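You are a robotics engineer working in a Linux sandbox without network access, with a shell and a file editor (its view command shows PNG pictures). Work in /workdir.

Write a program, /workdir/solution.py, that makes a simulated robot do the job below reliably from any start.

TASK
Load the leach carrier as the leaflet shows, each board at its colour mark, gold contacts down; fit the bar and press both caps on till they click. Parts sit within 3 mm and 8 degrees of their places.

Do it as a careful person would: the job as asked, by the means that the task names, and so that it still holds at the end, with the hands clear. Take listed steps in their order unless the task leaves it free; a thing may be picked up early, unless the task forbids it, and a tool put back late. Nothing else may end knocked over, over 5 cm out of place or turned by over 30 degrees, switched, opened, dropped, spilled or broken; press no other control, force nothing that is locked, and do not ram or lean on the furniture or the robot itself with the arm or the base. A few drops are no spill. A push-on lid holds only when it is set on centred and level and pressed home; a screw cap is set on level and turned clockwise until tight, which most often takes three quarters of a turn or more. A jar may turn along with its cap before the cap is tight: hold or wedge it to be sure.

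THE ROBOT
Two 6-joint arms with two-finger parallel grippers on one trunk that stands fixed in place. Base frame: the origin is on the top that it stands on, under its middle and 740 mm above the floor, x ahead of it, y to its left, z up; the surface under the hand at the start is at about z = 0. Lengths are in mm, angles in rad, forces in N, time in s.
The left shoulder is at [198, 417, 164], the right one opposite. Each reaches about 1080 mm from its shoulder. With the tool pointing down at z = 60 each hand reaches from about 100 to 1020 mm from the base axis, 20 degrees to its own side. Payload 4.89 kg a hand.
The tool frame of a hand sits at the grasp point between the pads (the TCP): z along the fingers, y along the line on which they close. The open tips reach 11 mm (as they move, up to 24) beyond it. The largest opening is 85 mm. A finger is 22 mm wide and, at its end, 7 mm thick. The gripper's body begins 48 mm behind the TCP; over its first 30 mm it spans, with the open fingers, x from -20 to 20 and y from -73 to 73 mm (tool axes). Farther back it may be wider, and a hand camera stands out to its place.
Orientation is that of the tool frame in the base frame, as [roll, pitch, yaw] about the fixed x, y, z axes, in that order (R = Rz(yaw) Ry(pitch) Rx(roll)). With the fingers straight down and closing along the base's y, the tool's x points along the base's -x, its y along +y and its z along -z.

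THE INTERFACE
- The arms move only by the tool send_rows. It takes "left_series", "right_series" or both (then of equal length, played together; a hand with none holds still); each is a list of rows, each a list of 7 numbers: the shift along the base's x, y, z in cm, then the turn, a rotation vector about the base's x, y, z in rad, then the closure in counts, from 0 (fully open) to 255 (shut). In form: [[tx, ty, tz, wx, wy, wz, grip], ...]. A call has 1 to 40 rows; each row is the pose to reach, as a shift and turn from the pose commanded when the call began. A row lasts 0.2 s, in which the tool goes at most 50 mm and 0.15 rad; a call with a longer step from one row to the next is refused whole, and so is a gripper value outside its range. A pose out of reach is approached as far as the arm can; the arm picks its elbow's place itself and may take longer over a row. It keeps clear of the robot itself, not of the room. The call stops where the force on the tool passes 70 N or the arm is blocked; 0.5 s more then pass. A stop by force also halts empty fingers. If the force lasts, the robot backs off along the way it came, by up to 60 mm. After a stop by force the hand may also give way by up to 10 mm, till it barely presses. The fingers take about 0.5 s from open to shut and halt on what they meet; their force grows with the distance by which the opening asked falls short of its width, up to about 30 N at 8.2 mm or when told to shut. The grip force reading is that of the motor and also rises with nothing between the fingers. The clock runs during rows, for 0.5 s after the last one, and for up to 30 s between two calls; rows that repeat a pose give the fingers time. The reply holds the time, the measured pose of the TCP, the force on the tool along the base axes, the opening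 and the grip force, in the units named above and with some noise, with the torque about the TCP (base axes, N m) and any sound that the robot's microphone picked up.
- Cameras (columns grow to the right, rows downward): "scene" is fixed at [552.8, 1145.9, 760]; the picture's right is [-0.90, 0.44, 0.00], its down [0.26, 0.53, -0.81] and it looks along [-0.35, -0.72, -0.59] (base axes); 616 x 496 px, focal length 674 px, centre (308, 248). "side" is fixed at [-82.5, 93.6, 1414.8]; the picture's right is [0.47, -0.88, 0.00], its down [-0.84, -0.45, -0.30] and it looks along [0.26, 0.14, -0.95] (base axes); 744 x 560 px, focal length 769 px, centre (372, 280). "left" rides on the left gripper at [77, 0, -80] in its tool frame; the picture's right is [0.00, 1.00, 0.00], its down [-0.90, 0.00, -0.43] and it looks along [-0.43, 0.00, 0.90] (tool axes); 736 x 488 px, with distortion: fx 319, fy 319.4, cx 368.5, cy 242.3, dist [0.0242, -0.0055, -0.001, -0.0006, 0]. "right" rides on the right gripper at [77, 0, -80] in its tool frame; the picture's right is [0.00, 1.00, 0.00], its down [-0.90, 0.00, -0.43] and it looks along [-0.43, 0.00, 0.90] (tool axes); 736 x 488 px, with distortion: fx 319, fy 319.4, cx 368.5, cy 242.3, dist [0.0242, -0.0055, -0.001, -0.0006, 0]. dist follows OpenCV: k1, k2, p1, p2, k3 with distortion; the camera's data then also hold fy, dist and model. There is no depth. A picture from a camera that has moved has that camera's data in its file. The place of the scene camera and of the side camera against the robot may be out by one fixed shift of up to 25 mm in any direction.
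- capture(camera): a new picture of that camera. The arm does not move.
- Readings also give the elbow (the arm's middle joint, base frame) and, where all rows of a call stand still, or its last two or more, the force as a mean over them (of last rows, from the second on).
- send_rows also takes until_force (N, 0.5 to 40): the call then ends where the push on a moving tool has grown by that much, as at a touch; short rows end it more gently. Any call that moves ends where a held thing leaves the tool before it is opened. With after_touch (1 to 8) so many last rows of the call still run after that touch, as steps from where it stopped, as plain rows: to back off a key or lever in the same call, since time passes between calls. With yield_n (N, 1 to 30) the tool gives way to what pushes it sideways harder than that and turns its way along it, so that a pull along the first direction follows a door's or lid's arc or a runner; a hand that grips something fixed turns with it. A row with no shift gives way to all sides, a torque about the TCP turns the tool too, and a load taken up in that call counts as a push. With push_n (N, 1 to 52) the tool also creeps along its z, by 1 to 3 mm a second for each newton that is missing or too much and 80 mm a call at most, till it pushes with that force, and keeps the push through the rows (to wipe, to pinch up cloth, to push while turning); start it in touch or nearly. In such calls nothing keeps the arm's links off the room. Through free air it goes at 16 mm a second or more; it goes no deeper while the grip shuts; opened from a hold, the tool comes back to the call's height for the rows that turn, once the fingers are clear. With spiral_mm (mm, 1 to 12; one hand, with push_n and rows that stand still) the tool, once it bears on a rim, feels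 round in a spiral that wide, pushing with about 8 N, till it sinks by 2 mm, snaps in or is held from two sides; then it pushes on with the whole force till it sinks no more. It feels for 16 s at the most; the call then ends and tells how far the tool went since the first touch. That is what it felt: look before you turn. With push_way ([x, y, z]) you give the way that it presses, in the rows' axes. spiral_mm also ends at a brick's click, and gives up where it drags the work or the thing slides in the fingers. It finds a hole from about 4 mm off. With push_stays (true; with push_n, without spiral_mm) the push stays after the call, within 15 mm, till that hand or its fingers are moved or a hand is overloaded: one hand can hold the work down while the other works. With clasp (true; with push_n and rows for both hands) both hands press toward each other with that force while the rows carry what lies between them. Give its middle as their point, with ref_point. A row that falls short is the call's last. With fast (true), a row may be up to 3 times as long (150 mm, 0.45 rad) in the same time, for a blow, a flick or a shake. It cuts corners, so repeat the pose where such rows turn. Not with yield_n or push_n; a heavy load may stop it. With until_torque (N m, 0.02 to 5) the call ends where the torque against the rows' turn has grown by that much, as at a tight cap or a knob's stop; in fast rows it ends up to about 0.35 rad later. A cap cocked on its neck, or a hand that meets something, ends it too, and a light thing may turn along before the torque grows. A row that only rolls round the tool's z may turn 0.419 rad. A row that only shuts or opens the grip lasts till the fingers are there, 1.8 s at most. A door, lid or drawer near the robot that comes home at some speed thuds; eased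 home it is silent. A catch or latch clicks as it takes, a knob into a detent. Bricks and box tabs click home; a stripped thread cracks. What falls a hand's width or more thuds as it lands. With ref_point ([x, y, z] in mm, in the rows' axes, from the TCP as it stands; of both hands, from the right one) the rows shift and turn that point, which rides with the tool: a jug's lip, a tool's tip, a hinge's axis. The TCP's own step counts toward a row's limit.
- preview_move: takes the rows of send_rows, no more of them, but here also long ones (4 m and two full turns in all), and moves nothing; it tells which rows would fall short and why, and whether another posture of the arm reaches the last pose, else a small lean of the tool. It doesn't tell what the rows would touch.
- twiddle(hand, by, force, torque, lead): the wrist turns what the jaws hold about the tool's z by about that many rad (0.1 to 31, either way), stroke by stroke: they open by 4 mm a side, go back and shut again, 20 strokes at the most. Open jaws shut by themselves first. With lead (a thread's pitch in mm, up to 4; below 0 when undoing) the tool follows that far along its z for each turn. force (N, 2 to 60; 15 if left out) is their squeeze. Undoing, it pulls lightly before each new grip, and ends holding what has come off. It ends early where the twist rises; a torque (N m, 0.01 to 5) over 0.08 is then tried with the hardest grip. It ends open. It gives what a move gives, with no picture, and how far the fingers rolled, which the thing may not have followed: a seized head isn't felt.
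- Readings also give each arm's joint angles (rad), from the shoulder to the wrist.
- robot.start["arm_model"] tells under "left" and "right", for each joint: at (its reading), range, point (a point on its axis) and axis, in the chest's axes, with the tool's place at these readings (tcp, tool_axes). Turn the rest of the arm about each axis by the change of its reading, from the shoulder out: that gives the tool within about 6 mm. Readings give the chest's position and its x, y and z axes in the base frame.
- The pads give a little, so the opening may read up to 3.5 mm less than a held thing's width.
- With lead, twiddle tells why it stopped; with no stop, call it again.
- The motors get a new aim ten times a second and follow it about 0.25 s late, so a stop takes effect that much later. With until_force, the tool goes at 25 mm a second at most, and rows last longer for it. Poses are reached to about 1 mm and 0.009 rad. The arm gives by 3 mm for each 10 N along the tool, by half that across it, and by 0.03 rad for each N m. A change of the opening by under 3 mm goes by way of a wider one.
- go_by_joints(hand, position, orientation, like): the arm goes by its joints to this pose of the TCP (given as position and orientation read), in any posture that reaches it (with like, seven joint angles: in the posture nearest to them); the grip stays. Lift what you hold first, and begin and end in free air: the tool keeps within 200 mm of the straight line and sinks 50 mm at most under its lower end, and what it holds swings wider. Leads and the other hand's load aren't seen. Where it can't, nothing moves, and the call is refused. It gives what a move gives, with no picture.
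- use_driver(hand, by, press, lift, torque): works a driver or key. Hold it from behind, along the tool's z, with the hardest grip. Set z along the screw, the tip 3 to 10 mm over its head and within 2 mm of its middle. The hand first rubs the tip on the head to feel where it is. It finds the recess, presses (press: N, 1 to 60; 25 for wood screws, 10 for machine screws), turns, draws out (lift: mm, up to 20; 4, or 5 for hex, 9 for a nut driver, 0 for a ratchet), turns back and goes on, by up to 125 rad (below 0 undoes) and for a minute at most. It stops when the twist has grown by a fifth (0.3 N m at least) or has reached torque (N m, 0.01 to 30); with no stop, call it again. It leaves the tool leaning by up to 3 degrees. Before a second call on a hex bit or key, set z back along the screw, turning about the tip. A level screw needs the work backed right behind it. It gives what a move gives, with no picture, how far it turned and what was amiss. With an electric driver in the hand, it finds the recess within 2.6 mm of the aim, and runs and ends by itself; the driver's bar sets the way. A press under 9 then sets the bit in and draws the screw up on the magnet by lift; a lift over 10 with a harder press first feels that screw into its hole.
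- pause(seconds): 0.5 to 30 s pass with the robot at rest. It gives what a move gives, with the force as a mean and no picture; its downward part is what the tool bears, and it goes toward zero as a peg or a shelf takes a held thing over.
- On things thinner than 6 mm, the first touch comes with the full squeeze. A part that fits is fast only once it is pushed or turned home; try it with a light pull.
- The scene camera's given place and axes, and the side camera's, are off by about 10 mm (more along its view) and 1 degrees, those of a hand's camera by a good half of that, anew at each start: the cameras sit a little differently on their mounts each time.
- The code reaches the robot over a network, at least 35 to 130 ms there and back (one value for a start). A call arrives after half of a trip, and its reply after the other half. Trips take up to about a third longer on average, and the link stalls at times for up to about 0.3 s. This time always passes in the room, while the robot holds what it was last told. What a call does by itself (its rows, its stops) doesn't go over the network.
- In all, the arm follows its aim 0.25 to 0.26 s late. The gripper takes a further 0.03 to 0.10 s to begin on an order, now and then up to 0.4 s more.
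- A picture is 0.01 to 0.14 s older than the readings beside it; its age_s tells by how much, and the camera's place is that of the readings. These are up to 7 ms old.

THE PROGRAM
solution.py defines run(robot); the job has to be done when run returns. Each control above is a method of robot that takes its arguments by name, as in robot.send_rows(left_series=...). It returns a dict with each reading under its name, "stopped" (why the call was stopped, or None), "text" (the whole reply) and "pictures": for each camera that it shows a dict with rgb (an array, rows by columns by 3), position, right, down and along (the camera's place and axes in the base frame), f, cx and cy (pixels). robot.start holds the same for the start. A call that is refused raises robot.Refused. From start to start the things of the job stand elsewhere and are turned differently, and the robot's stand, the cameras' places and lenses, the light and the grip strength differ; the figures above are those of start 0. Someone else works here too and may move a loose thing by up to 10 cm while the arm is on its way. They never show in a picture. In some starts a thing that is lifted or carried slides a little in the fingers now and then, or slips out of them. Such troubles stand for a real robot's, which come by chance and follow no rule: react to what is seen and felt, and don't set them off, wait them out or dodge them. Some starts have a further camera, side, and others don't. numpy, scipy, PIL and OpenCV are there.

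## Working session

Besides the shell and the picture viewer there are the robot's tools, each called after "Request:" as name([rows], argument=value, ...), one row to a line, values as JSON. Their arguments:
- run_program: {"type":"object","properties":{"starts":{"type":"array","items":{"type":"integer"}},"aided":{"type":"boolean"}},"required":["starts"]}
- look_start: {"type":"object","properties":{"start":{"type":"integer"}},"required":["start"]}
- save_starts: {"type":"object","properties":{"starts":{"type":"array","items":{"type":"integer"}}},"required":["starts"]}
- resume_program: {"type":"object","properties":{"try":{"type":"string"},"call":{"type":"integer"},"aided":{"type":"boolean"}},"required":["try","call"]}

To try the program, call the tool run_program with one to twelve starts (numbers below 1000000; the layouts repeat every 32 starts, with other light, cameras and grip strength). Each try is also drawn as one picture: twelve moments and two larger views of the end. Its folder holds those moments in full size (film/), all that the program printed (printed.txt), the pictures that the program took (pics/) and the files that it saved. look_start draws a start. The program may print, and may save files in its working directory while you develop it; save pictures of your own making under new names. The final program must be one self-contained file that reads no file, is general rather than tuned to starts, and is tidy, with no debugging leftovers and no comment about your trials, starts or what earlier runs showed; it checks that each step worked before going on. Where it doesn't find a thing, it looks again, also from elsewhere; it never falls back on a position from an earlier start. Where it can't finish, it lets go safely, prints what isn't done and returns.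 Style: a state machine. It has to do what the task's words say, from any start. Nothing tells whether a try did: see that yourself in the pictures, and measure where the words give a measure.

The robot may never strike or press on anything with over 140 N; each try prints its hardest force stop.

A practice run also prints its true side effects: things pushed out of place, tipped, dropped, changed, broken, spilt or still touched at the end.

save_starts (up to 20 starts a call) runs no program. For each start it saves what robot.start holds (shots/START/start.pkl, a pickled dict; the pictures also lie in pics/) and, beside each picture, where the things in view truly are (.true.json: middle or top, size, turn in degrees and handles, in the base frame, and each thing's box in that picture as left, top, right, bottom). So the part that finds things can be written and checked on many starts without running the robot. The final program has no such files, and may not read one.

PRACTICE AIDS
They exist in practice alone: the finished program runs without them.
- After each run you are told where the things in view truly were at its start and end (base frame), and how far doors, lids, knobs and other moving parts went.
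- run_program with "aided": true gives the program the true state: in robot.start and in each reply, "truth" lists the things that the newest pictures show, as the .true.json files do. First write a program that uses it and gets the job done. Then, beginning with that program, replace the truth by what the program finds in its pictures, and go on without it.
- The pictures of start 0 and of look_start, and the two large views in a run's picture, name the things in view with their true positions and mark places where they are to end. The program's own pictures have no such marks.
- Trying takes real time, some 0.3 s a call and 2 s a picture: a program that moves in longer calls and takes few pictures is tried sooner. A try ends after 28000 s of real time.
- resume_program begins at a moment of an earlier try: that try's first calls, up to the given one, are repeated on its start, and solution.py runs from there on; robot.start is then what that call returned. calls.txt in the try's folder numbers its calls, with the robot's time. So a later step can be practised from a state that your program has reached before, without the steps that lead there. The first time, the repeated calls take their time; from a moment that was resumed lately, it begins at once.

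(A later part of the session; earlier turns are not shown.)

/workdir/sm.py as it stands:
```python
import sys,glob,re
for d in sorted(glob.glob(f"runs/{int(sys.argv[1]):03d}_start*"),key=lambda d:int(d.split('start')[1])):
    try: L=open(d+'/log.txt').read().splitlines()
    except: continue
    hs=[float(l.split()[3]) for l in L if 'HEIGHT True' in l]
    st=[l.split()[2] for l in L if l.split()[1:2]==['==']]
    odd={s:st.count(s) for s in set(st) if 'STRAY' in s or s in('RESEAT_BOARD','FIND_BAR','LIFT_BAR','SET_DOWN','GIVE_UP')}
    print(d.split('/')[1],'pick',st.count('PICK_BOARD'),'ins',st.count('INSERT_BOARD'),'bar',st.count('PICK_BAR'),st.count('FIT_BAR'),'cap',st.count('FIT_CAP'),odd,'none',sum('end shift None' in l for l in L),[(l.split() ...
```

```bash
cd /workdir && ls && wc -l src/*.py && python3 sm.py 44 | head -60
```

```text
ba.py
build.py
dev_tail.py
devlib.py
e1.py
e10.py
e11.py
e12.py
e2.py
e3.py
e4.py
e5.py
e6.py
e7.py
e8.py
e9.py
ed.py
edge.pkl
exp.py
geo.py
lg.py
m1.py
m2.py
meas.py
meas2.py
meas3.py
meas4.py
mont.py
off.py
pics
r1.py
rc.py
res.py
runs
shots
show.py
slides.py
slips.py
sm.py
solution.py
src
src_old19
src_old36
src_old41
src_old43
start0
summ.py
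survey.py
survey2.py
t1.py
t10.py
t11.py
t12.py
t13.py
t14.py
t15.py
t16.sh
t17.py
t18.py
t19.py
t2.py
t20.py
t21.py
t22.py
t23.py
t24.py
t25.py
t26.py
t27.py
t28.py
t29.py
t3.py
t30.py
t31.py
t32.py
t33.py
t4.py
t5.py
t6.py
t7.py
t8.py
t9.py
top.py
truths.json
v
vw.py
x1.npy
   283 src/p1_geometry.py
   366 src/p2_vision.py
   490 src/p3_parts.py
   264 src/p4_hand.py
   172 src/p5_grasps.py
   844 src/p6_job.py
  2419 total
044_start5 pick 7 ins 6 bar 0 0 cap 0 {'INSPECT_STRAY': 23, 'PASS_STRAY': 22, 'PINCH_STRAY': 1, 'RESEAT_BOARD': 2, 'FIND_STRAY': 22, 'DRAG_STRAY': 16, 'LIFT_STRAY': 4} none 0 [('228.3', "PICK_BOARD Dropped('a part slipped out of the fingers')"), ('293.6', "PICK_BOARD Dropped('a part slipped out of the fingers')"), ('446.4', "PICK_BOARD Dropped('a part slipped out of the fingers')"), ('616.1', "RESEAT_BOARD Trouble('the fingers missed a part')"), ('663.7', "PICK_BOARD Dropped('a part slipped out of the fingers')"), ('1174.2', "LIFT_STRAY Dropped('a part slipped out of the fingers')")]
044_start7 pick 15 ins 15 bar 1 1 cap 2 {'PASS_STRAY': 1, 'FIND_STRAY': 3, 'RESEAT_BOARD': 1, 'DRAG_STRAY': 1, 'INSPECT_STRAY': 1, 'LIFT_STRAY': 1} none 0 [('131.7', "INSERT_BOARD Dropped('a part slipped out of the fingers')"), ('344.6', "PICK_BOARD Dropped('a part slipped out of the fingers')")]
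044_start16 pick 17 ins 14 bar 1 1 cap 2 {'RIGHT_STRAY': 1, 'PASS_STRAY': 6, 'PINCH_STRAY': 2, 'FIND_STRAY': 13, 'RESEAT_BOARD': 1, 'DRAG_STRAY': 1, 'INSPECT_STRAY': 6, 'LIFT_STRAY': 6} none 0 [('200.4', "PICK_BOARD Dropped('a part slipped out of the fingers')"), ('266.0', "PICK_BOARD Dropped('a part slipped out of the fingers')"), ('353.0', "PICK_BOARD Dropped('a part slipped out of the fingers')"), ('495.9', "PICK_BOARD Dropped('a part slipped out of the fingers')"), ('596.9', "PICK_BOARD Dropped('a part slipped out of the fingers')"), ('706.2', "PICK_BOARD Dropped('a part slipped out of the fingers')")]
044_start21 pick 8 ins 6 bar 0 0 cap 0 {'RIGHT_STRAY': 1, 'PINCH_STRAY': 2, 'FIND_STRAY': 25, 'RESEAT_BOARD': 1} none 0 [('205.4', "PICK_BOARD Dropped('a part slipped out of the fingers')"), ('273.7', "PICK_BOARD Dropped('a part slipped out of the fingers')"), ('374.5', "PICK_BOARD Dropped('a part slipped out of the fingers')"), ('442.8', "PICK_BOARD Dropped('a part slipped out of the fingers')"), ('628.0', "FIND_STRAY Trouble('a blue board is nowhere to be seen')"), ('742.8', "FIND_STRAY Trouble('a blue board is nowhere to be seen')")]
044_start27 pick 16 ins 14 bar 1 1 cap 2 {'RIGHT_STRAY': 2, 'PASS_STRAY': 3, 'PINCH_STRAY': 3, 'FIND_STRAY': 15, 'RESEAT_BOARD': 1, 'DRAG_STRAY': 6, 'INSPECT_STRAY': 3, 'LIFT_STRAY': 3} none 1 [('207.3', "PICK_BOARD Dropped('a part slipped out of the fingers')"), ('270.0', "PICK_BOARD Dropped('a part slipped out of the fingers')"), ('421.1', "PICK_BOARD Dropped('a part slipped out of the fingers')"), ('461.7', "RIGHT_STRAY Trouble('the fingers missed a part')"), ('779.8', "PICK_BOARD Dropped('a part slipped out of the fingers')"), ('843.4', "PICK_BOARD Dropped('a part slipped out of the fingers')")]
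044_start30 pick 8 ins 6 bar 0 0 cap 0 {'INSPECT_STRAY': 23, 'PASS_STRAY': 22, 'FIND_STRAY': 6, 'RESEAT_BOARD': 1, 'DRAG_STRAY': 2, 'LIFT_STRAY': 3} none 0 [('231.2', "PICK_BOARD Dropped('a part slipped out of the fingers')"), ('352.5', "PICK_BOARD Dropped('a part slipped out of the fingers')"), ('434.7', "PICK_BOARD Dropped('a part slipped out of the fingers')"), ('601.6', "PICK_BOARD Dropped('a part slipped out of the fingers')"), ('691.4', "PASS_STRAY Trouble('the hands cannot meet')"), ('691.4', "PASS_STRAY Trouble('the hands cannot meet')")]
```

```bash
cd /workdir && cat src/p5_grasps.py
```

```text
# ---------------------------------------------------------------------------------------------
# Choosing grasps

GRIP_DEPTH = 16.0
PICK_GAP = 6.5
RELEASE_GAP = 5.7
LOOKING_GAP = 30.0
EDGE_GAP = 40.0
EDGE_LEAN = 0.5
BAR_GAP = 28.0
CAP_GAP = 34.0
CAP_LEANS = (0.0, 0.3, -0.3, 0.55)
PROP_DEPTH = 3.5
DRAG_SLIP = 1.2
HOVER = 60.0
HANDS_APART = 36.0
FACE_PINCH = (0.8, 4.5)
PLATE_PINCH = (BAR_THICKNESS - 3.0, BAR_THICKNESS + 2.0)
HANDLE_PINCH = (HANDLE_WIDTH - 3.5, HANDLE_WIDTH + 2.0)
CAP_PINCH = (2 * CAP_RADIUS - 4.0, 2 * CAP_RADIUS + 2.0)
HANDOVER_SPOTS = ((330.0, 20.0, 135.0), (290.0, 120.0, 135.0), (370.0, -60.0, 135.0))
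BAR_GRASP = tool_pose(0.0, 0.0, HANDLE_TOP - 18.0 + tip_reach(HANDLE_WIDTH))
PLATE_GRASPS = [pose(x, yaw=yaw) @ tool_pose(0.0, 0.0, tip_reach(BAR_THICKNESS) - 16.0) for x in (-26.0, 26.0) for yaw in (0.0, np.pi)]
TURNING_X = 370.0
ON_PIN = 7.5
PIN_OVALS = ((1.2, 1.2), (2.2, 2.2), (3.3, 1.0), (3.3, 3.3), (4.5, 1.5), (6.0, 1.5), (7.5, 1.5))
FINGER_PRINTS = lattice([-11, 0, 11], [-36, -25, 25, 36], [20])
GRIPPER_HULL = np.r_[lattice([-14, 14], [-34, -24, 24, 34], [15]), lattice([-20, 20], [-62, -45, 45, 62], [-20]),
                     GRIPPER_BODY, GRIPPER_CAMERA]


@dataclass
class Transfer:
    """One board's way to a berth. grasp is the tool's pose in the board's frame."""
    hand: Hand
    source: Berth | Stray
    target: Berth
    grasp: np.ndarray


def board_grasps(length, depth=GRIP_DEPTH):
    """Tool poses that pinch a board's faces from its top edge, in its frame, each with a cost."""
    offsets = (0.0, 20.0) if length < 100 else (0.0, 33.0, 48.0, -12.0)
    return [(abs(offset) / 50 + 6 * abs(tilt),
             pose(yaw=yaw) @ tool_pose(-offset, 0.0, -depth, 0.0, tilt) @ pose(z=-tip_reach(0.0)))
            for yaw, offset, tilt in itertools.product((0.0, np.pi), offsets, (0.0, 0.2, -0.2, 0.35, -0.35))]


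def stray_grasps(stray, trays):
    """An opening, and the grasps by the faces for which a stray board has room at that opening."""
    for depth, gap in ((GRIP_DEPTH, 14.0), (GRIP_DEPTH, PICK_GAP), (10.0, 14.0), (9.0, 8.0), (6.0, 8.0)):
        grasps = [(cost, grasp) for cost, grasp in board_grasps(stray.length, depth)
                  if stray.frame[2, 2] > 0.7 and fingers_fit(stray.frame @ grasp, gap, trays)]
        if grasps:
            return gap, grasps
    # Only a slot keeps a board upright, and there is room round every slot.
    return PICK_GAP, board_grasps(stray.length) if stray.frame[2, 2] > 0.96 else []


def clears_posts(tool, carrier):
    fingers = apply(inverse(carrier.frame) @ tool, [(0, 0, 10), (0, 0, -10)])
    return np.all((np.abs(fingers[:, 0]) < 90) | (np.abs(fingers[:, 1]) > 27))


def rank_transfers(hand, source, targets, grasps):
    """The hand's ways to bring this board to one of these berths, the easiest first, with their costs."""
    ranked = []
    for cost, grasp in grasps:
        effort = hand.effort(source.frame @ grasp)
        for target in targets:
            efforts = effort, hand.effort(target.frame @ grasp)
            if max(efforts) < TOO_STRAINED and clears_posts(target.frame @ grasp, target.tray):
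                ranked.append((cost + sum(efforts), Transfer(hand, source, target, grasp)))
    return sorted(ranked, key=lambda entry: entry[0])


def berth_under(stray, trays):
    """The free berth of its own colour in which a stray board stands, or None."""
    for berth in (b for tray in trays for b in tray.berths if not b.filled and b.colour == stray.colour):
        local = inverse(berth.frame) @ stray.frame
        room = (7.0, 4.2 if berth.tray.is_carrier else 7.0, 6.5)
        if np.all(np.abs(local[:3, 3]) < room) and local[2, 2] > 0.96 and abs(local[1, 0]) < 0.06:
            return berth
    return None


def prop_of(stray, trays):
    """The berth of the board against whose face a stray board leans, or None."""
    props = []
    for berth in (b for tray in trays for b in tray.berths if b.filled):
        local = inverse(berth.frame) @ stray.frame
        along, across, height = np.abs(local[0, 3]), np.abs(local[1, 3]), local[2, 3]
        if along < 45 and across < 8 and -12.5 < height < 1 and local[2, 2] < 0.87 and abs(local[1, 0]) < 0.15:
            props.append((along, berth))
    return min(props, key=lambda entry: entry[0])[1] if props else None


def lying_frame(stray, trays):
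    """The level frame under the middle of a stray board that lies flat, x along the board; or None."""
    x, y, z = stray.centre
    level = BOARD_TOP if z > BOARD_TOP - 4 else float(ground_level(stray.centre, trays))
    if abs(stray.frame[2, 2]) > 0.33 or abs(stray.frame[2, 0]) > 0.1 or z > level + 7:
        return None
    return pose(x, y, level, np.arctan2(stray.frame[1, 0], stray.frame[0, 0]))


def edge_grasps(lying, length, trays):
    """Tool poses that have room to pinch a lying board's long edges, the camera over its longer part.
    The tool leans, as only the corners of the fingertips catch so thin an edge."""
    offsets = (length / 2 - 16,) if length < 100 else (10.0, 30.0, length / 2 - 16)
    tools = [lying @ pose(yaw=yaw) @ tool_pose(offset, 0.0, 11 * np.sin(EDGE_LEAN), 0.0, EDGE_LEAN) @ pose(z=-tip_reach(EDGE_GAP))
             for offset in offsets for yaw in (0.0, np.pi)]
    return [tool for tool in tools if fingers_fit(tool, EDGE_GAP, trays)]


def drags(lying, length, trays, grasps, clear):
    """Shifts that draw a lying board to where its edges can be pinched, the best first. grasps gives the
    tool poses for that, and clear tells which share of some points is known to be free of other things."""
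    outline = lattice(np.linspace(4 - length / 2, length / 2 - 4, 40), np.linspace(-9, 9, 7), [1.0])
    level, best = ground_level(lying[:3, 3], trays), []
    for way in circle(4):
        options, tools = [], []
        for reach in np.arange(8.0, 130.0, 4.0):
            moved = lying @ pose(*reach * way)
            if ground_level(apply(moved, 5 * way), trays) != level or obstructed(apply(moved, outline), trays):
                break
            barely, tools = not tools, grasps(moved)
            for tool in tools:
                room = clear(np.r_[apply(moved, outline[::7]), apply(tool, FINGER_PRINTS)])
                options.append((reach + 250 * (1 - room) + 30 * barely, moved[:3, 3] - lying[:3, 3]))
        best += sorted(options, key=lambda entry: entry[0])[:1]
    return [shift for _, shift in sorted(best, key=lambda entry: entry[0])]


def slides(stray):
    """Shifts that may bring a board that is propped up to lie flat: down its slope, or along its length."""
    along, normal = stray.frame[:3, 0] * (1, 1, 0), stray.frame[:3, 1] * np.sign(stray.frame[2, 1])
    return [25.0 * unit(normal * (1, 1, 0)), 40.0 * along, -40.0 * along]


def pressing_tools(stray, shift, trays):
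    """Tool poses with room to put the shut fingertips on a fallen board's upper face and make this shift."""
    yaw = np.arctan2(stray.frame[1, 0], stray.frame[0, 0])
    xs, zs = stray.length * np.array([0.0, 0.2, -0.2]), [-15.0, -10.0, -20.0, -5.0, -25.0]
    tools = [tool_pose(*spot + FINGERTIPS, yaw + quarter * np.pi / 2)
             for spot in apply(stray.frame, lattice(xs, [0.0], zs)) for quarter in range(4)]
    at_start = [tool for tool in tools if fingers_fit(raised(tool, 3.0), 0.0, trays)]
    all_the_way = [tool for tool in at_start if fingers_fit(raised(shifted(tool, shift), 3.0), 0.0, trays)]
    return all_the_way or at_start or tools[:4]


def plate_edge(bar):
    """Where a bar that lies on its side has its plate's upper edge: a frame like a board's, in the bar's frame."""
    side = np.sign(bar[2, 1])
    return pose(0.0, side * BAR_HALF_WIDTH, BAR_THICKNESS / 2, roll=-side * np.pi / 2)


def handover_frames(giver, held):
    """Frames for a part that is held from its side, tipped so that its top faces the other hand."""
    for spot, yaw, turn, roll in itertools.product(HANDOVER_SPOTS, (0.0, np.pi), (0.0, 0.5, -0.5), (1, -1)):
        frame = pose(*spot, yaw + turn, roll=roll * np.pi / 4)
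        pointing = (frame @ inverse(held))[:3, 2]
        if pointing[2] < 0 and pointing[1] * giver.handedness < 0:
            yield frame


def cap_grasps(foot, lean, yaw=0.0):
    """Tool poses that lean this much and hold an upright cap with its foot at this point."""
    tips = foot + (0, 0, 3.0 + 11.0 * abs(np.sin(lean)))
    return [tool_pose(*tips, yaw + k * np.pi / 6, lean) @ pose(z=-tip_reach(2 * CAP_RADIUS)) for k in range(12)]
```

```bash
cd /workdir && sed -n 1,470p src/p6_job.py
```

```text
# ---------------------------------------------------------------------------------------------
# The state machine

class State(Enum):
    SURVEY = auto()
    CALIBRATE = auto()
    READ_MARKS = auto()
    READ_RACKS = auto()
    CHOOSE_BOARD = auto()
    PICK_BOARD = auto()
    INSERT_BOARD = auto()
    CHECK_BOARD = auto()
    RESEAT_BOARD = auto()
    FIND_STRAY = auto()
    PINCH_STRAY = auto()
    RIGHT_STRAY = auto()
    DRAG_STRAY = auto()
    LIFT_STRAY = auto()
    INSPECT_STRAY = auto()
    PASS_STRAY = auto()
    SEEK_BAR = auto()
    FIND_BAR = auto()
    PICK_BAR = auto()
    LIFT_BAR = auto()
    PASS_BAR = auto()
    FIT_BAR = auto()
    CHECK_BAR = auto()
    SEEK_CAP = auto()
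    PICK_CAP = auto()
    FIT_CAP = auto()
    PRESS_CAP = auto()
    SET_DOWN = auto()
    WITHDRAW = auto()
    GIVE_UP = auto()
    END = auto()


# The state in which to try again with a part that is still held after trouble.
RETRY = {State.INSERT_BOARD: State.INSERT_BOARD, State.INSPECT_STRAY: State.INSPECT_STRAY,
         State.PASS_STRAY: State.INSPECT_STRAY, State.PASS_BAR: State.PASS_BAR, State.FIT_BAR: State.FIT_BAR,
         State.FIT_CAP: State.FIT_CAP}
MOST_VISITS = 20


class Job:
    """What is known of the bench, and one method for each state, which gives the next state.

    Every board is either in a filled berth or among the strays; one in the fingers is a stray too.
    """

    def __init__(self, robot):
        self.hands = [Hand(robot, "left"), Hand(robot, "right")]
        self.hand = self.hands[0]
        self.carrier = new_carrier(np.eye(4))
        self.racks, self.strays = [], []
        self.bare_posts = [-POST_X, POST_X]
        self.visits = Counter()     # states entered since the last part was put in its place
        self.tried = []             # tool poses at which a part has been tried since then
        self.dragged = []           # places from which a board has been dragged since then
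        self.transfer = self.stray = self.post = self.lean = None
        self.held = None        # the pose of the held part in the tool's frame
        self.height = None      # how far the board just let go stands above its seat
        self.evidence = 0.0     # how clearly the marks show that the carrier's x points to its red end
        self.ground = None      # the bench round a stray board or a cap, seen from above
        self.bar = None         # the frame at which the bar was last known to be
        self.cap = None         # the rough place of the cap that is next

    @property
    def trays(self):
        return [self.carrier, *self.racks]

    @property
    def holder(self):
        return next((hand for hand in self.hands if hand.holding), None)

    @property
    def partner(self):
        """The hand that is not at work."""
        return next(hand for hand in self.hands if hand is not self.hand)

    def boards(self, colour):
        return [berth for rack in self.racks for berth in rack.berths if berth.filled and berth.colour == colour]

    def gaps(self, colour):
        return [berth for berth in self.carrier.berths if not berth.filled and berth.colour == colour]

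    def undone(self):
        steps = [f"{len(self.gaps(colour))} {colour} board(s)" for colour in LOADING_ORDER if self.gaps(colour)]
        if not self.carrier.bar_fitted:
            steps.append("the bar")
        if self.bare_posts:
            steps.append(f"{len(self.bare_posts)} cap(s)")
        return steps

    def note_progress(self):
        self.visits.clear()
        self.tried.clear()
        self.dragged.clear()

    # Choosing hands and poses

    def use(self, hand):
        """Puts this hand to work and the other out of its way."""
        self.hand = hand
        self.partner.park()
        return hand

    def easiest(self, tools, hands=None, cost=lambda tool: 0.0):
        """The easiest of these tool poses that a hand can reach; that hand is put to work."""
        options = [(hand.effort(tool) + cost(tool) + 1.5 * (hand is not self.hand), hand, tool)
                   for hand in hands or self.hands for tool in tools if hand.strain(tool) < TOO_STRAINED]
        for _, hand, tool in sorted(options, key=lambda option: option[0])[:12]:
            if self.use(hand).route(tool):
                return tool
        raise Trouble("no hand reaches a part")

    def repeats(self, tool):
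        """How often the fingers have been tried at about this place and this way round."""
        return sum(distance(apply(tool, FINGERTIPS), apply(other, FINGERTIPS)) < 10 and abs(tool[:3, 1] @ other[:3, 1]) > 0.8
                   for other in self.tried)

    def approach_stray(self, tools, gap):
        """Brings a hand above the best of these tool poses at the stray board, and gives that pose."""
        def cost(tool):
            crowding = 1 - self.clear_share(apply(tool, FINGER_PRINTS))
            return distance(apply(tool, FINGERTIPS), self.stray.centre) / 10 + 20 * crowding + 6 * self.repeats(tool)
        tool = self.easiest(tools, cost=cost)
        self.tried.append(tool)
        self.hand.travel(raised(tool, HOVER), gap)
        return tool

    def plan(self, source, targets, grasps):
        """The easiest transfer that a hand can really make; that hand is put to work."""
        rankings = [rank_transfers(hand, source, targets, grasps) for hand in self.hands]
        for ranking in sorted(filter(None, rankings), key=lambda r: r[0][0] + 1.5 * (r[0][1].hand is not self.hand)):
            hand, verdicts = self.use(ranking[0][1].hand), {}
            for cost, transfer in ranking:
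                for place in (transfer.source, transfer.target):
                    key = place, transfer.grasp.tobytes()
                    if key not in verdicts and len(verdicts) < 30:
                        verdicts[key] = bool(hand.route(raised(place.frame @ transfer.grasp, -2.0)))
                    if not verdicts.get(key):
                        break
                else:
                    trace_log("PLAN", transfer.hand.name, transfer.source.colour, np.round(transfer.source.frame[:2, 3]), "->", transfer.target.x, transfer.target.y, "cost", round(cost, 1), "grasp", np.round(transfer.grasp[:3, 3]), np.round(transfer.grasp[0, 2], 2))  #DBG
                    return transfer
        raise Trouble(f"no hand can bring a {source.colour} board to the carrier")

    # Looking about

    def views(self, poses, hands=None, most=4):
        """Pictures from the easiest of these tool poses, by the hand at work first."""
        for hand in hands or sorted(self.hands, key=lambda h: h is not self.hand):
            costs = [hand.effort(tool) + 0.15 * k for k, tool in enumerate(poses)]
            for k in np.argsort(costs)[:most]:
                if costs[k] < TOO_STRAINED and self.use(hand).try_travel(poses[k], FULL_GAP):
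                    yield hand.look()

    def overviews(self):
        """Pictures of the whole bench, each from another place."""
        yield from self.views([PARK["left"]], self.hands[:1])
        for spot, yaw in (((330, 300, 0), -1.0), ((330, -60, 0), 0.8), ((300, 120, 0), 0.0)):
            yield from itertools.islice(self.views([viewpoint(spot, yaw + turn, 520, 0.2) for turn in (0, 0.5, -0.5)]), 1)

    def views_over(self, point, height, yaw=0.0):
        """Pictures from straight above a point, facing along yaw or against it if that is easy."""
        turns = np.radians([0, 180, 25, -25, 155, -155, 55, -55, 125, -125, 90, -90])
        return self.views([viewpoint(point, yaw + turn, height, 0.1) for turn in turns], most=3)

    def views_around(self, point, yaw):
        """One picture from above a point and one from either side of the line that runs along yaw."""
        views = list(itertools.islice(self.views_over(point, 230, yaw), 1))
        for side in (1, -1):
            poses = [viewpoint(point, yaw + side * np.pi / 2 + turn, 215, 0.42) for turn in (0, 0.4, -0.4, 0.8, -0.8)]
            views += itertools.islice(self.views(poses), 1)
        return views

    def search(self, last, places, locate):
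        """The frame of a part that was last at this frame, looked for at these places and then round the
        first of them; or None. locate gives it, or None, from the views of one place."""
        yaw, searched = np.arctan2(last[1, 0], last[0, 0]), []
        places = [*places, *places[0] + 130.0 * circle(5)]
        while places:
            place = np.array([*places.pop(0)[:2], TRAY_TOP])
            if all(distance(place, other) > 50 for other in searched):
                searched.append(place)
                views = self.views_around(place, yaw)
                frame = locate(views, place) if views else None
                if frame is None:
                    continue
                if any(distance(frame[:3, 3], other) <= 50 for other in searched):
                    self.ground = TopView(views[0], 0.0, around(place, 220), 3.0)
                    return frame
                places.insert(0, frame[:3, 3])
                yaw = np.arctan2(frame[1, 0], frame[0, 0])
        for tray in self.trays:
            self.relocate(tray)
        return None

    def relocate(self, tray):
        """Looks for a tray round its last place, and tells whether it was found."""
        others = [other for other in self.trays if other is not tray]
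        for view in self.views_over(tray.centre, 290 if tray.is_carrier else 230, heading(tray.frame) + np.pi / 2):
            if tray.is_carrier:
                rough = spot_carrier(view, tray, tray.centre, 120)
                frame = None if rough is None else fit_carrier(view, tray, rough, 8.0)
            else:
                frame = spot_rack(view, tray, tray.centre, 120, others)
            if frame is not None:
                tray.frame = frame
                return True
        return False

    def sight_carrier(self, view):
        """Brings the carrier's frame up to date, looking again from above if this view is not enough for that.
        Tells whether the hand at work can go on from this view."""
        hand, before = self.hand, self.carrier.frame
        frame = fit_carrier(view, self.carrier, before)
        if frame is not None:
            self.carrier.frame = frame
            return True
        if not self.relocate(self.carrier):
            raise Trouble("the carrier is lost from sight")
        ends = [(-POST_X, 0.0, 0.0), (POST_X, 0.0, 0.0)]
        return np.abs(apply(before, ends) - apply(self.carrier.frame, ends)).max() < 3.0 and self.use(hand).try_travel(view.tool)

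    # States: finding the carrier and the boards

    def survey(self):
        for view in self.overviews():
            frame = spot_carrier(view, self.carrier, BENCH_MIDDLE, 230)
            if frame is not None:
                self.carrier.frame = frame
                return State.CALIBRATE
        raise Trouble("the carrier is nowhere to be seen")

    def calibrate(self):
        carrier, self.evidence = self.carrier, 0.0
        for hand in sorted(self.hands, key=lambda h: h is not self.hand):
            views = []
            for quarter, (aside, height, lean) in enumerate(2 * [(100, 300, 0.15), (0, 175, 0.6)]):
                yaw = heading(carrier.frame) + quarter * np.pi / 2
                poses = [viewpoint(apply(carrier.frame @ pose(yaw=quarter * np.pi / 2), (0, share * aside, TRAY_TOP)),
                                   yaw + turn, height + more, lean + leaning)
                         for share in (1, 0)
                         for more, leaning in ((0, 0), (20, 0.25), (50, -0.3)) for turn in (0, 0.3, -0.3)]
                views += itertools.islice(self.views(poses, [hand]), 1)
            result = calibrate_camera(views, carrier)
            if result is None:
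                raise Trouble(f"the {hand.name} camera could not be calibrated")
            hand.mount, carrier.frame = result
            hand.gains = hand.gains * white_balance(views, carrier)
            self.evidence += sum(mark_evidence(view, carrier) for view in views)
        return State.READ_MARKS

    def read_marks(self):
        """Tells the carrier's red end from its green one, by the marks on one of its long sides."""
        carrier = self.carrier
        for side in (1, -1):
            poses = [viewpoint(apply(carrier.frame, (0.0, side * TRAY_HALF_WIDTH, 9.0)),
                               heading(carrier.frame) - side * np.pi / 2 + turn, height, lean)
                     for turn in (0, 0.5, -0.5, 0.9, -0.9, 1.2, -1.2) for height, lean in ((200, 0.6), (260, 0.75))]
            views = self.views(poses, most=3)
            while abs(self.evidence) < 0.5 and (view := next(views, None)):
                if self.sight_carrier(view):
                    self.evidence += mark_evidence(view, carrier)
        trace_log("marks", self.evidence)  #DBG
        if abs(self.evidence) < 0.5:
            raise Trouble("the carrier's colour marks cannot be read")
        if self.evidence < 0:
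            carrier.frame = carrier.frame @ HALF_TURN
        return State.READ_RACKS

    def read_racks(self):
        self.racks = []
        for overview in self.overviews():
            for middle in spot_racks(overview, self.carrier):
                if not any(rack.covers(middle, 20.0) for rack in self.racks):
                    self.add_rack(middle)
            if all(len(self.boards(colour)) >= len(self.gaps(colour)) for colour in LOADING_ORDER):
                return State.CHOOSE_BOARD
        raise Trouble("not all boards were found")

    def add_rack(self, middle):
        rack = next(filter(None, (identify_rack(view, middle) for view in self.views_over(middle, 190))), None)
        if rack is None:
            return
        poses = [viewpoint(rack.centre + (0, 0, BOARD_TOP), heading(rack.frame) + turn, 200, lean)
                 for lean in (0.55, 0.7) for turn in (0, np.pi, 0.4, -0.4, np.pi + 0.4, np.pi - 0.4)]
        for view in self.views(poses):
            berths = read_rack(view, rack)
            if berths:
                rack.berths = berths
                trace_log("RACK", np.round(rack.centre, 1), round(np.degrees(heading(rack.frame)), 1), [(b.colour[0], b.chips, b.filled) for b in rack.berths])  #DBG
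                self.racks.append(rack)
                return

    # States: loading the boards

    def choose_board(self):
        colour = next((colour for colour in LOADING_ORDER if self.gaps(colour)), None)
        if colour is None:
            return State.SEEK_BAR
        self.stray = next((stray for stray in self.strays if stray.colour == colour), None)
        if self.stray:
            return State.FIND_STRAY
        # The board that is farthest from the right arm has the fewest berths to choose from.
        source = max(self.boards(colour), key=lambda berth: distance(berth.frame[:3, 3], ARM_BASE["right"]))
        self.transfer = self.plan(source, self.gaps(colour), board_grasps(source.length))
        return State.PICK_BOARD

    def vacate(self, berth):
        """Counts a berth's board among the strays from now on."""
        berth.filled = False
        self.strays.append(Stray(berth.colour, berth.frame))
        return self.strays[-1]

    def fill(self, berth, stray):
        berth.filled = True
        self.strays.remove(stray)

    def take(self, frame, grasp, gap, thickness, top=0.0):
        """Pinches the part that stands at this frame, with its top at this z, and notes how it is held."""
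        depth = top - apply(grasp, FINGERTIPS)[2]
        self.hand.pinch(frame @ grasp, gap, -(depth + 5.0) * frame[:3, 2], thickness, (1.5, 0.7, 2.0))
        along, _, height = apply(inverse(self.hand.tool @ inverse(grasp)), frame[:3, 3])
        self.held = inverse(grasp) @ pose(along, 0.0, height)

    def pick_board(self):
        hand, source, grasp = self.hand, self.transfer.source, self.transfer.grasp
        hand.travel(raised(source.frame @ grasp, HOVER), LOOKING_GAP)
        view = hand.look()
        board = standing_board(view, source)
        if board is None or not rack_matches(view, source.tray):
            before = source.frame
            self.relocate(source.tray)
            if distance(before[:3, 3], source.frame[:3, 3]) > 3.0 or self.visits[State.PICK_BOARD] == 1:
                return State.CHOOSE_BOARD
            if board is None:
                self.vacate(source)
                return State.CHOOSE_BOARD
            self.use(hand).travel(view.tool, LOOKING_GAP)
        self.take(board, grasp, PICK_GAP, FACE_PINCH)
        # The pinch sets the board upright, and the light rack follows.
        across = (inverse(source.frame) @ hand.tool @ self.held)[1, 3]
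        source.tray.frame = shifted(source.tray.frame, across * source.frame[:3, 1])
        self.stray = self.vacate(source)
        hand.rise()
        return State.INSERT_BOARD

    def backdrops(self):
        """Tool poses from which the held board's end stands out against a plain strip of the carrier."""
        carrier, target = self.carrier, self.transfer.target
        taken = [berth.x for berth in carrier.berths if berth.filled]
        strips = [*(carrier.slot_xs[1:] - CARRIER_PITCH / 2), -120.0, 120.0]
        for x in sorted(strips, key=lambda x: abs(x - target.x) + 300 * any(abs(x - t) < 15 for t in taken)):
            board = shifted(target.frame, (x - target.x) * carrier.frame[:3, 0] + (0, 0, HOVER))
            eye = apply(inverse(board), self.hand.eye_at(board @ inverse(self.held)))
            yield board @ pose(y=0.4 * eye[1]) @ inverse(self.held)

    def insert_board(self):
        hand, target, shifts = self.use(self.holder), self.transfer.target, []
        for tool in itertools.islice((tool for tool in self.backdrops() if hand.try_travel(tool)), 4):
            view = hand.look()
            if not self.sight_carrier(view):
                return State.INSERT_BOARD
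            shift = held_board_shift(view, view.tool @ self.held, target.length)
            trace_log("end shift", shift and round(shift, 1))  #DBG
            if shift is not None:
                if abs(shift) < 3.5 or any(abs(shift - other) < 1.5 for other in shifts):
                    self.held = self.held @ pose(shift)
                    break
                shifts.append(shift)
        seat, foot = target.frame @ inverse(self.held), apply(self.held, (0, 0, -BOARD_HEIGHT))
        entry = (TRAY_TOP + 1.5 if target.colour == "yellow" else STOP_TOP + 2.0) - SLOT_FLOOR
        hand.travel(raised(seat, HOVER))
        for height, step, room in ((18.0, 4.0, (1.0, 1.0, 2.5)), (entry, 2.0, (0.3, 0.9, 0.9))):
            if hand.feel_down(seat[2, 3] + height + 1.0, 3.0, step):
                break
            hand.settle(raised(seat, height), foot, room)
        if hand.tool[2, 3] > seat[2, 3] + 18.0:
            raise Trouble("something is in the way of a board")
        if not carrier_in_place(hand.look(), self.carrier, 2.5) and self.visits[State.INSERT_BOARD] < 4:
            raise Trouble("the carrier has moved")
        hand.set_gap(RELEASE_GAP)
        self.stray.frame = target.frame
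        return State.CHECK_BOARD

    def board_height(self, along):
        """How far the board's top edge stands above its seat, felt that far along from the grasp."""
        target = self.transfer.target
        height = self.hand.touch(target.frame @ pose(along) @ self.transfer.grasp, BOARD_TOP)
        if height is None or not -2.5 < height < 10.5:
            raise Trouble("a board is not in its slot")
        return height

    def check_board(self):
        self.height = self.board_height(0.0)
        if self.height > 0.9:
            return State.RESEAT_BOARD if self.visits[State.RESEAT_BOARD] < 3 else State.FIND_STRAY
        self.fill(self.transfer.target, self.stray)
        self.note_progress()
        self.hand.rise()
        return State.CHOOSE_BOARD

    def reseat_board(self):
        """Draws a board that rests on a stop toward its lower end."""
        hand, target, grasp = self.hand, self.transfer.target, self.transfer.grasp
        along = -np.sign(grasp[0, 3] or 1.0) * min(30.0, 0.25 * target.length)
        slope = (self.board_height(along) - self.height) / along
        hand.move(raised(hand.tool, 10.0))
        tool = target.frame @ grasp
        tool = raised(tool, BOARD_TOP + self.height - 8.5 - apply(tool, FINGERTIPS)[2])
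        hand.pinch(tool, 12.0, (0.0, 0.0, -18.0), FACE_PINCH)
        hand.feel(-np.sign(slope) * 9.0 * target.frame[:3, 0] + (0, 0, 0.5), 2.5, 0.7)
        hand.set_gap(RELEASE_GAP)
        return State.CHECK_BOARD

    # States: a board that has fallen

    def find_stray(self):
        stray = self.stray
        for tray in self.trays:
            if tray.is_carrier or tray.covers(stray.centre, 60.0):
                self.relocate(tray)
        places = [stray.centre, self.transfer.source.frame[:3, 3], self.transfer.target.frame[:3, 3]]
        frame = self.search(stray.frame, places, lambda views, place: locate_board(views, stray.colour, self.trays, place, 110.0))
        if frame is None:
            raise Trouble(f"a {stray.colour} board is nowhere to be seen")
        stray.frame = turned_like(frame, stray.frame)
        return self.next_for_stray()

    def next_for_stray(self):
        """The state that suits the way in which the stray board stands or lies."""
        stray, trays = self.stray, self.trays
        berth = berth_under(stray, trays)
        if berth and not berth.tray.is_carrier:
            self.fill(berth, stray)
            return State.CHOOSE_BOARD
        if berth and self.visits[State.RESEAT_BOARD] < 3 and self.visits[State.CHECK_BOARD] < 5:
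            self.transfer = self.plan(berth, [berth], board_grasps(berth.length))
            self.hand.travel(raised(berth.frame @ self.transfer.grasp, HOVER), 0.0)
            return State.CHECK_BOARD
        if prop_of(stray, trays):
            return State.RIGHT_STRAY
        if stray_grasps(stray, trays)[1]:
            return State.PINCH_STRAY
        lying = lying_frame(stray, trays)
        patient = self.visits[State.LIFT_STRAY] < 2 + self.visits[State.DRAG_STRAY]
        return State.LIFT_STRAY if lying is not None and patient and self.edge_grasps(lying) else State.DRAG_STRAY

    def edge_grasps(self, lying):
        """The edge grasps on the stray board, if it lay at this frame, that are easy for some hand."""
        limit = min(EASY + 0.5 * len(self.dragged), STRAINED)
        return [tool for tool in edge_grasps(lying, self.stray.length, self.trays)
                if min(hand.effort(tool) for hand in self.hands) < limit]

    def pinch_stray(self):
        """Takes a board that still stands, more or less."""
        stray = self.stray
        gap, grasps = stray_grasps(stray, self.trays)
        self.transfer = self.plan(stray, self.gaps(stray.colour), grasps)
        hand, grasp = self.hand, self.transfer.grasp
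        hand.travel(stray.frame @ pose(z=HOVER) @ grasp, LOOKING_GAP)
        board = standing_board(hand.look(), stray)
        self.take(stray.frame if board is None else board, grasp, gap, FACE_PINCH)
        hand.rise()
        return State.INSERT_BOARD
```

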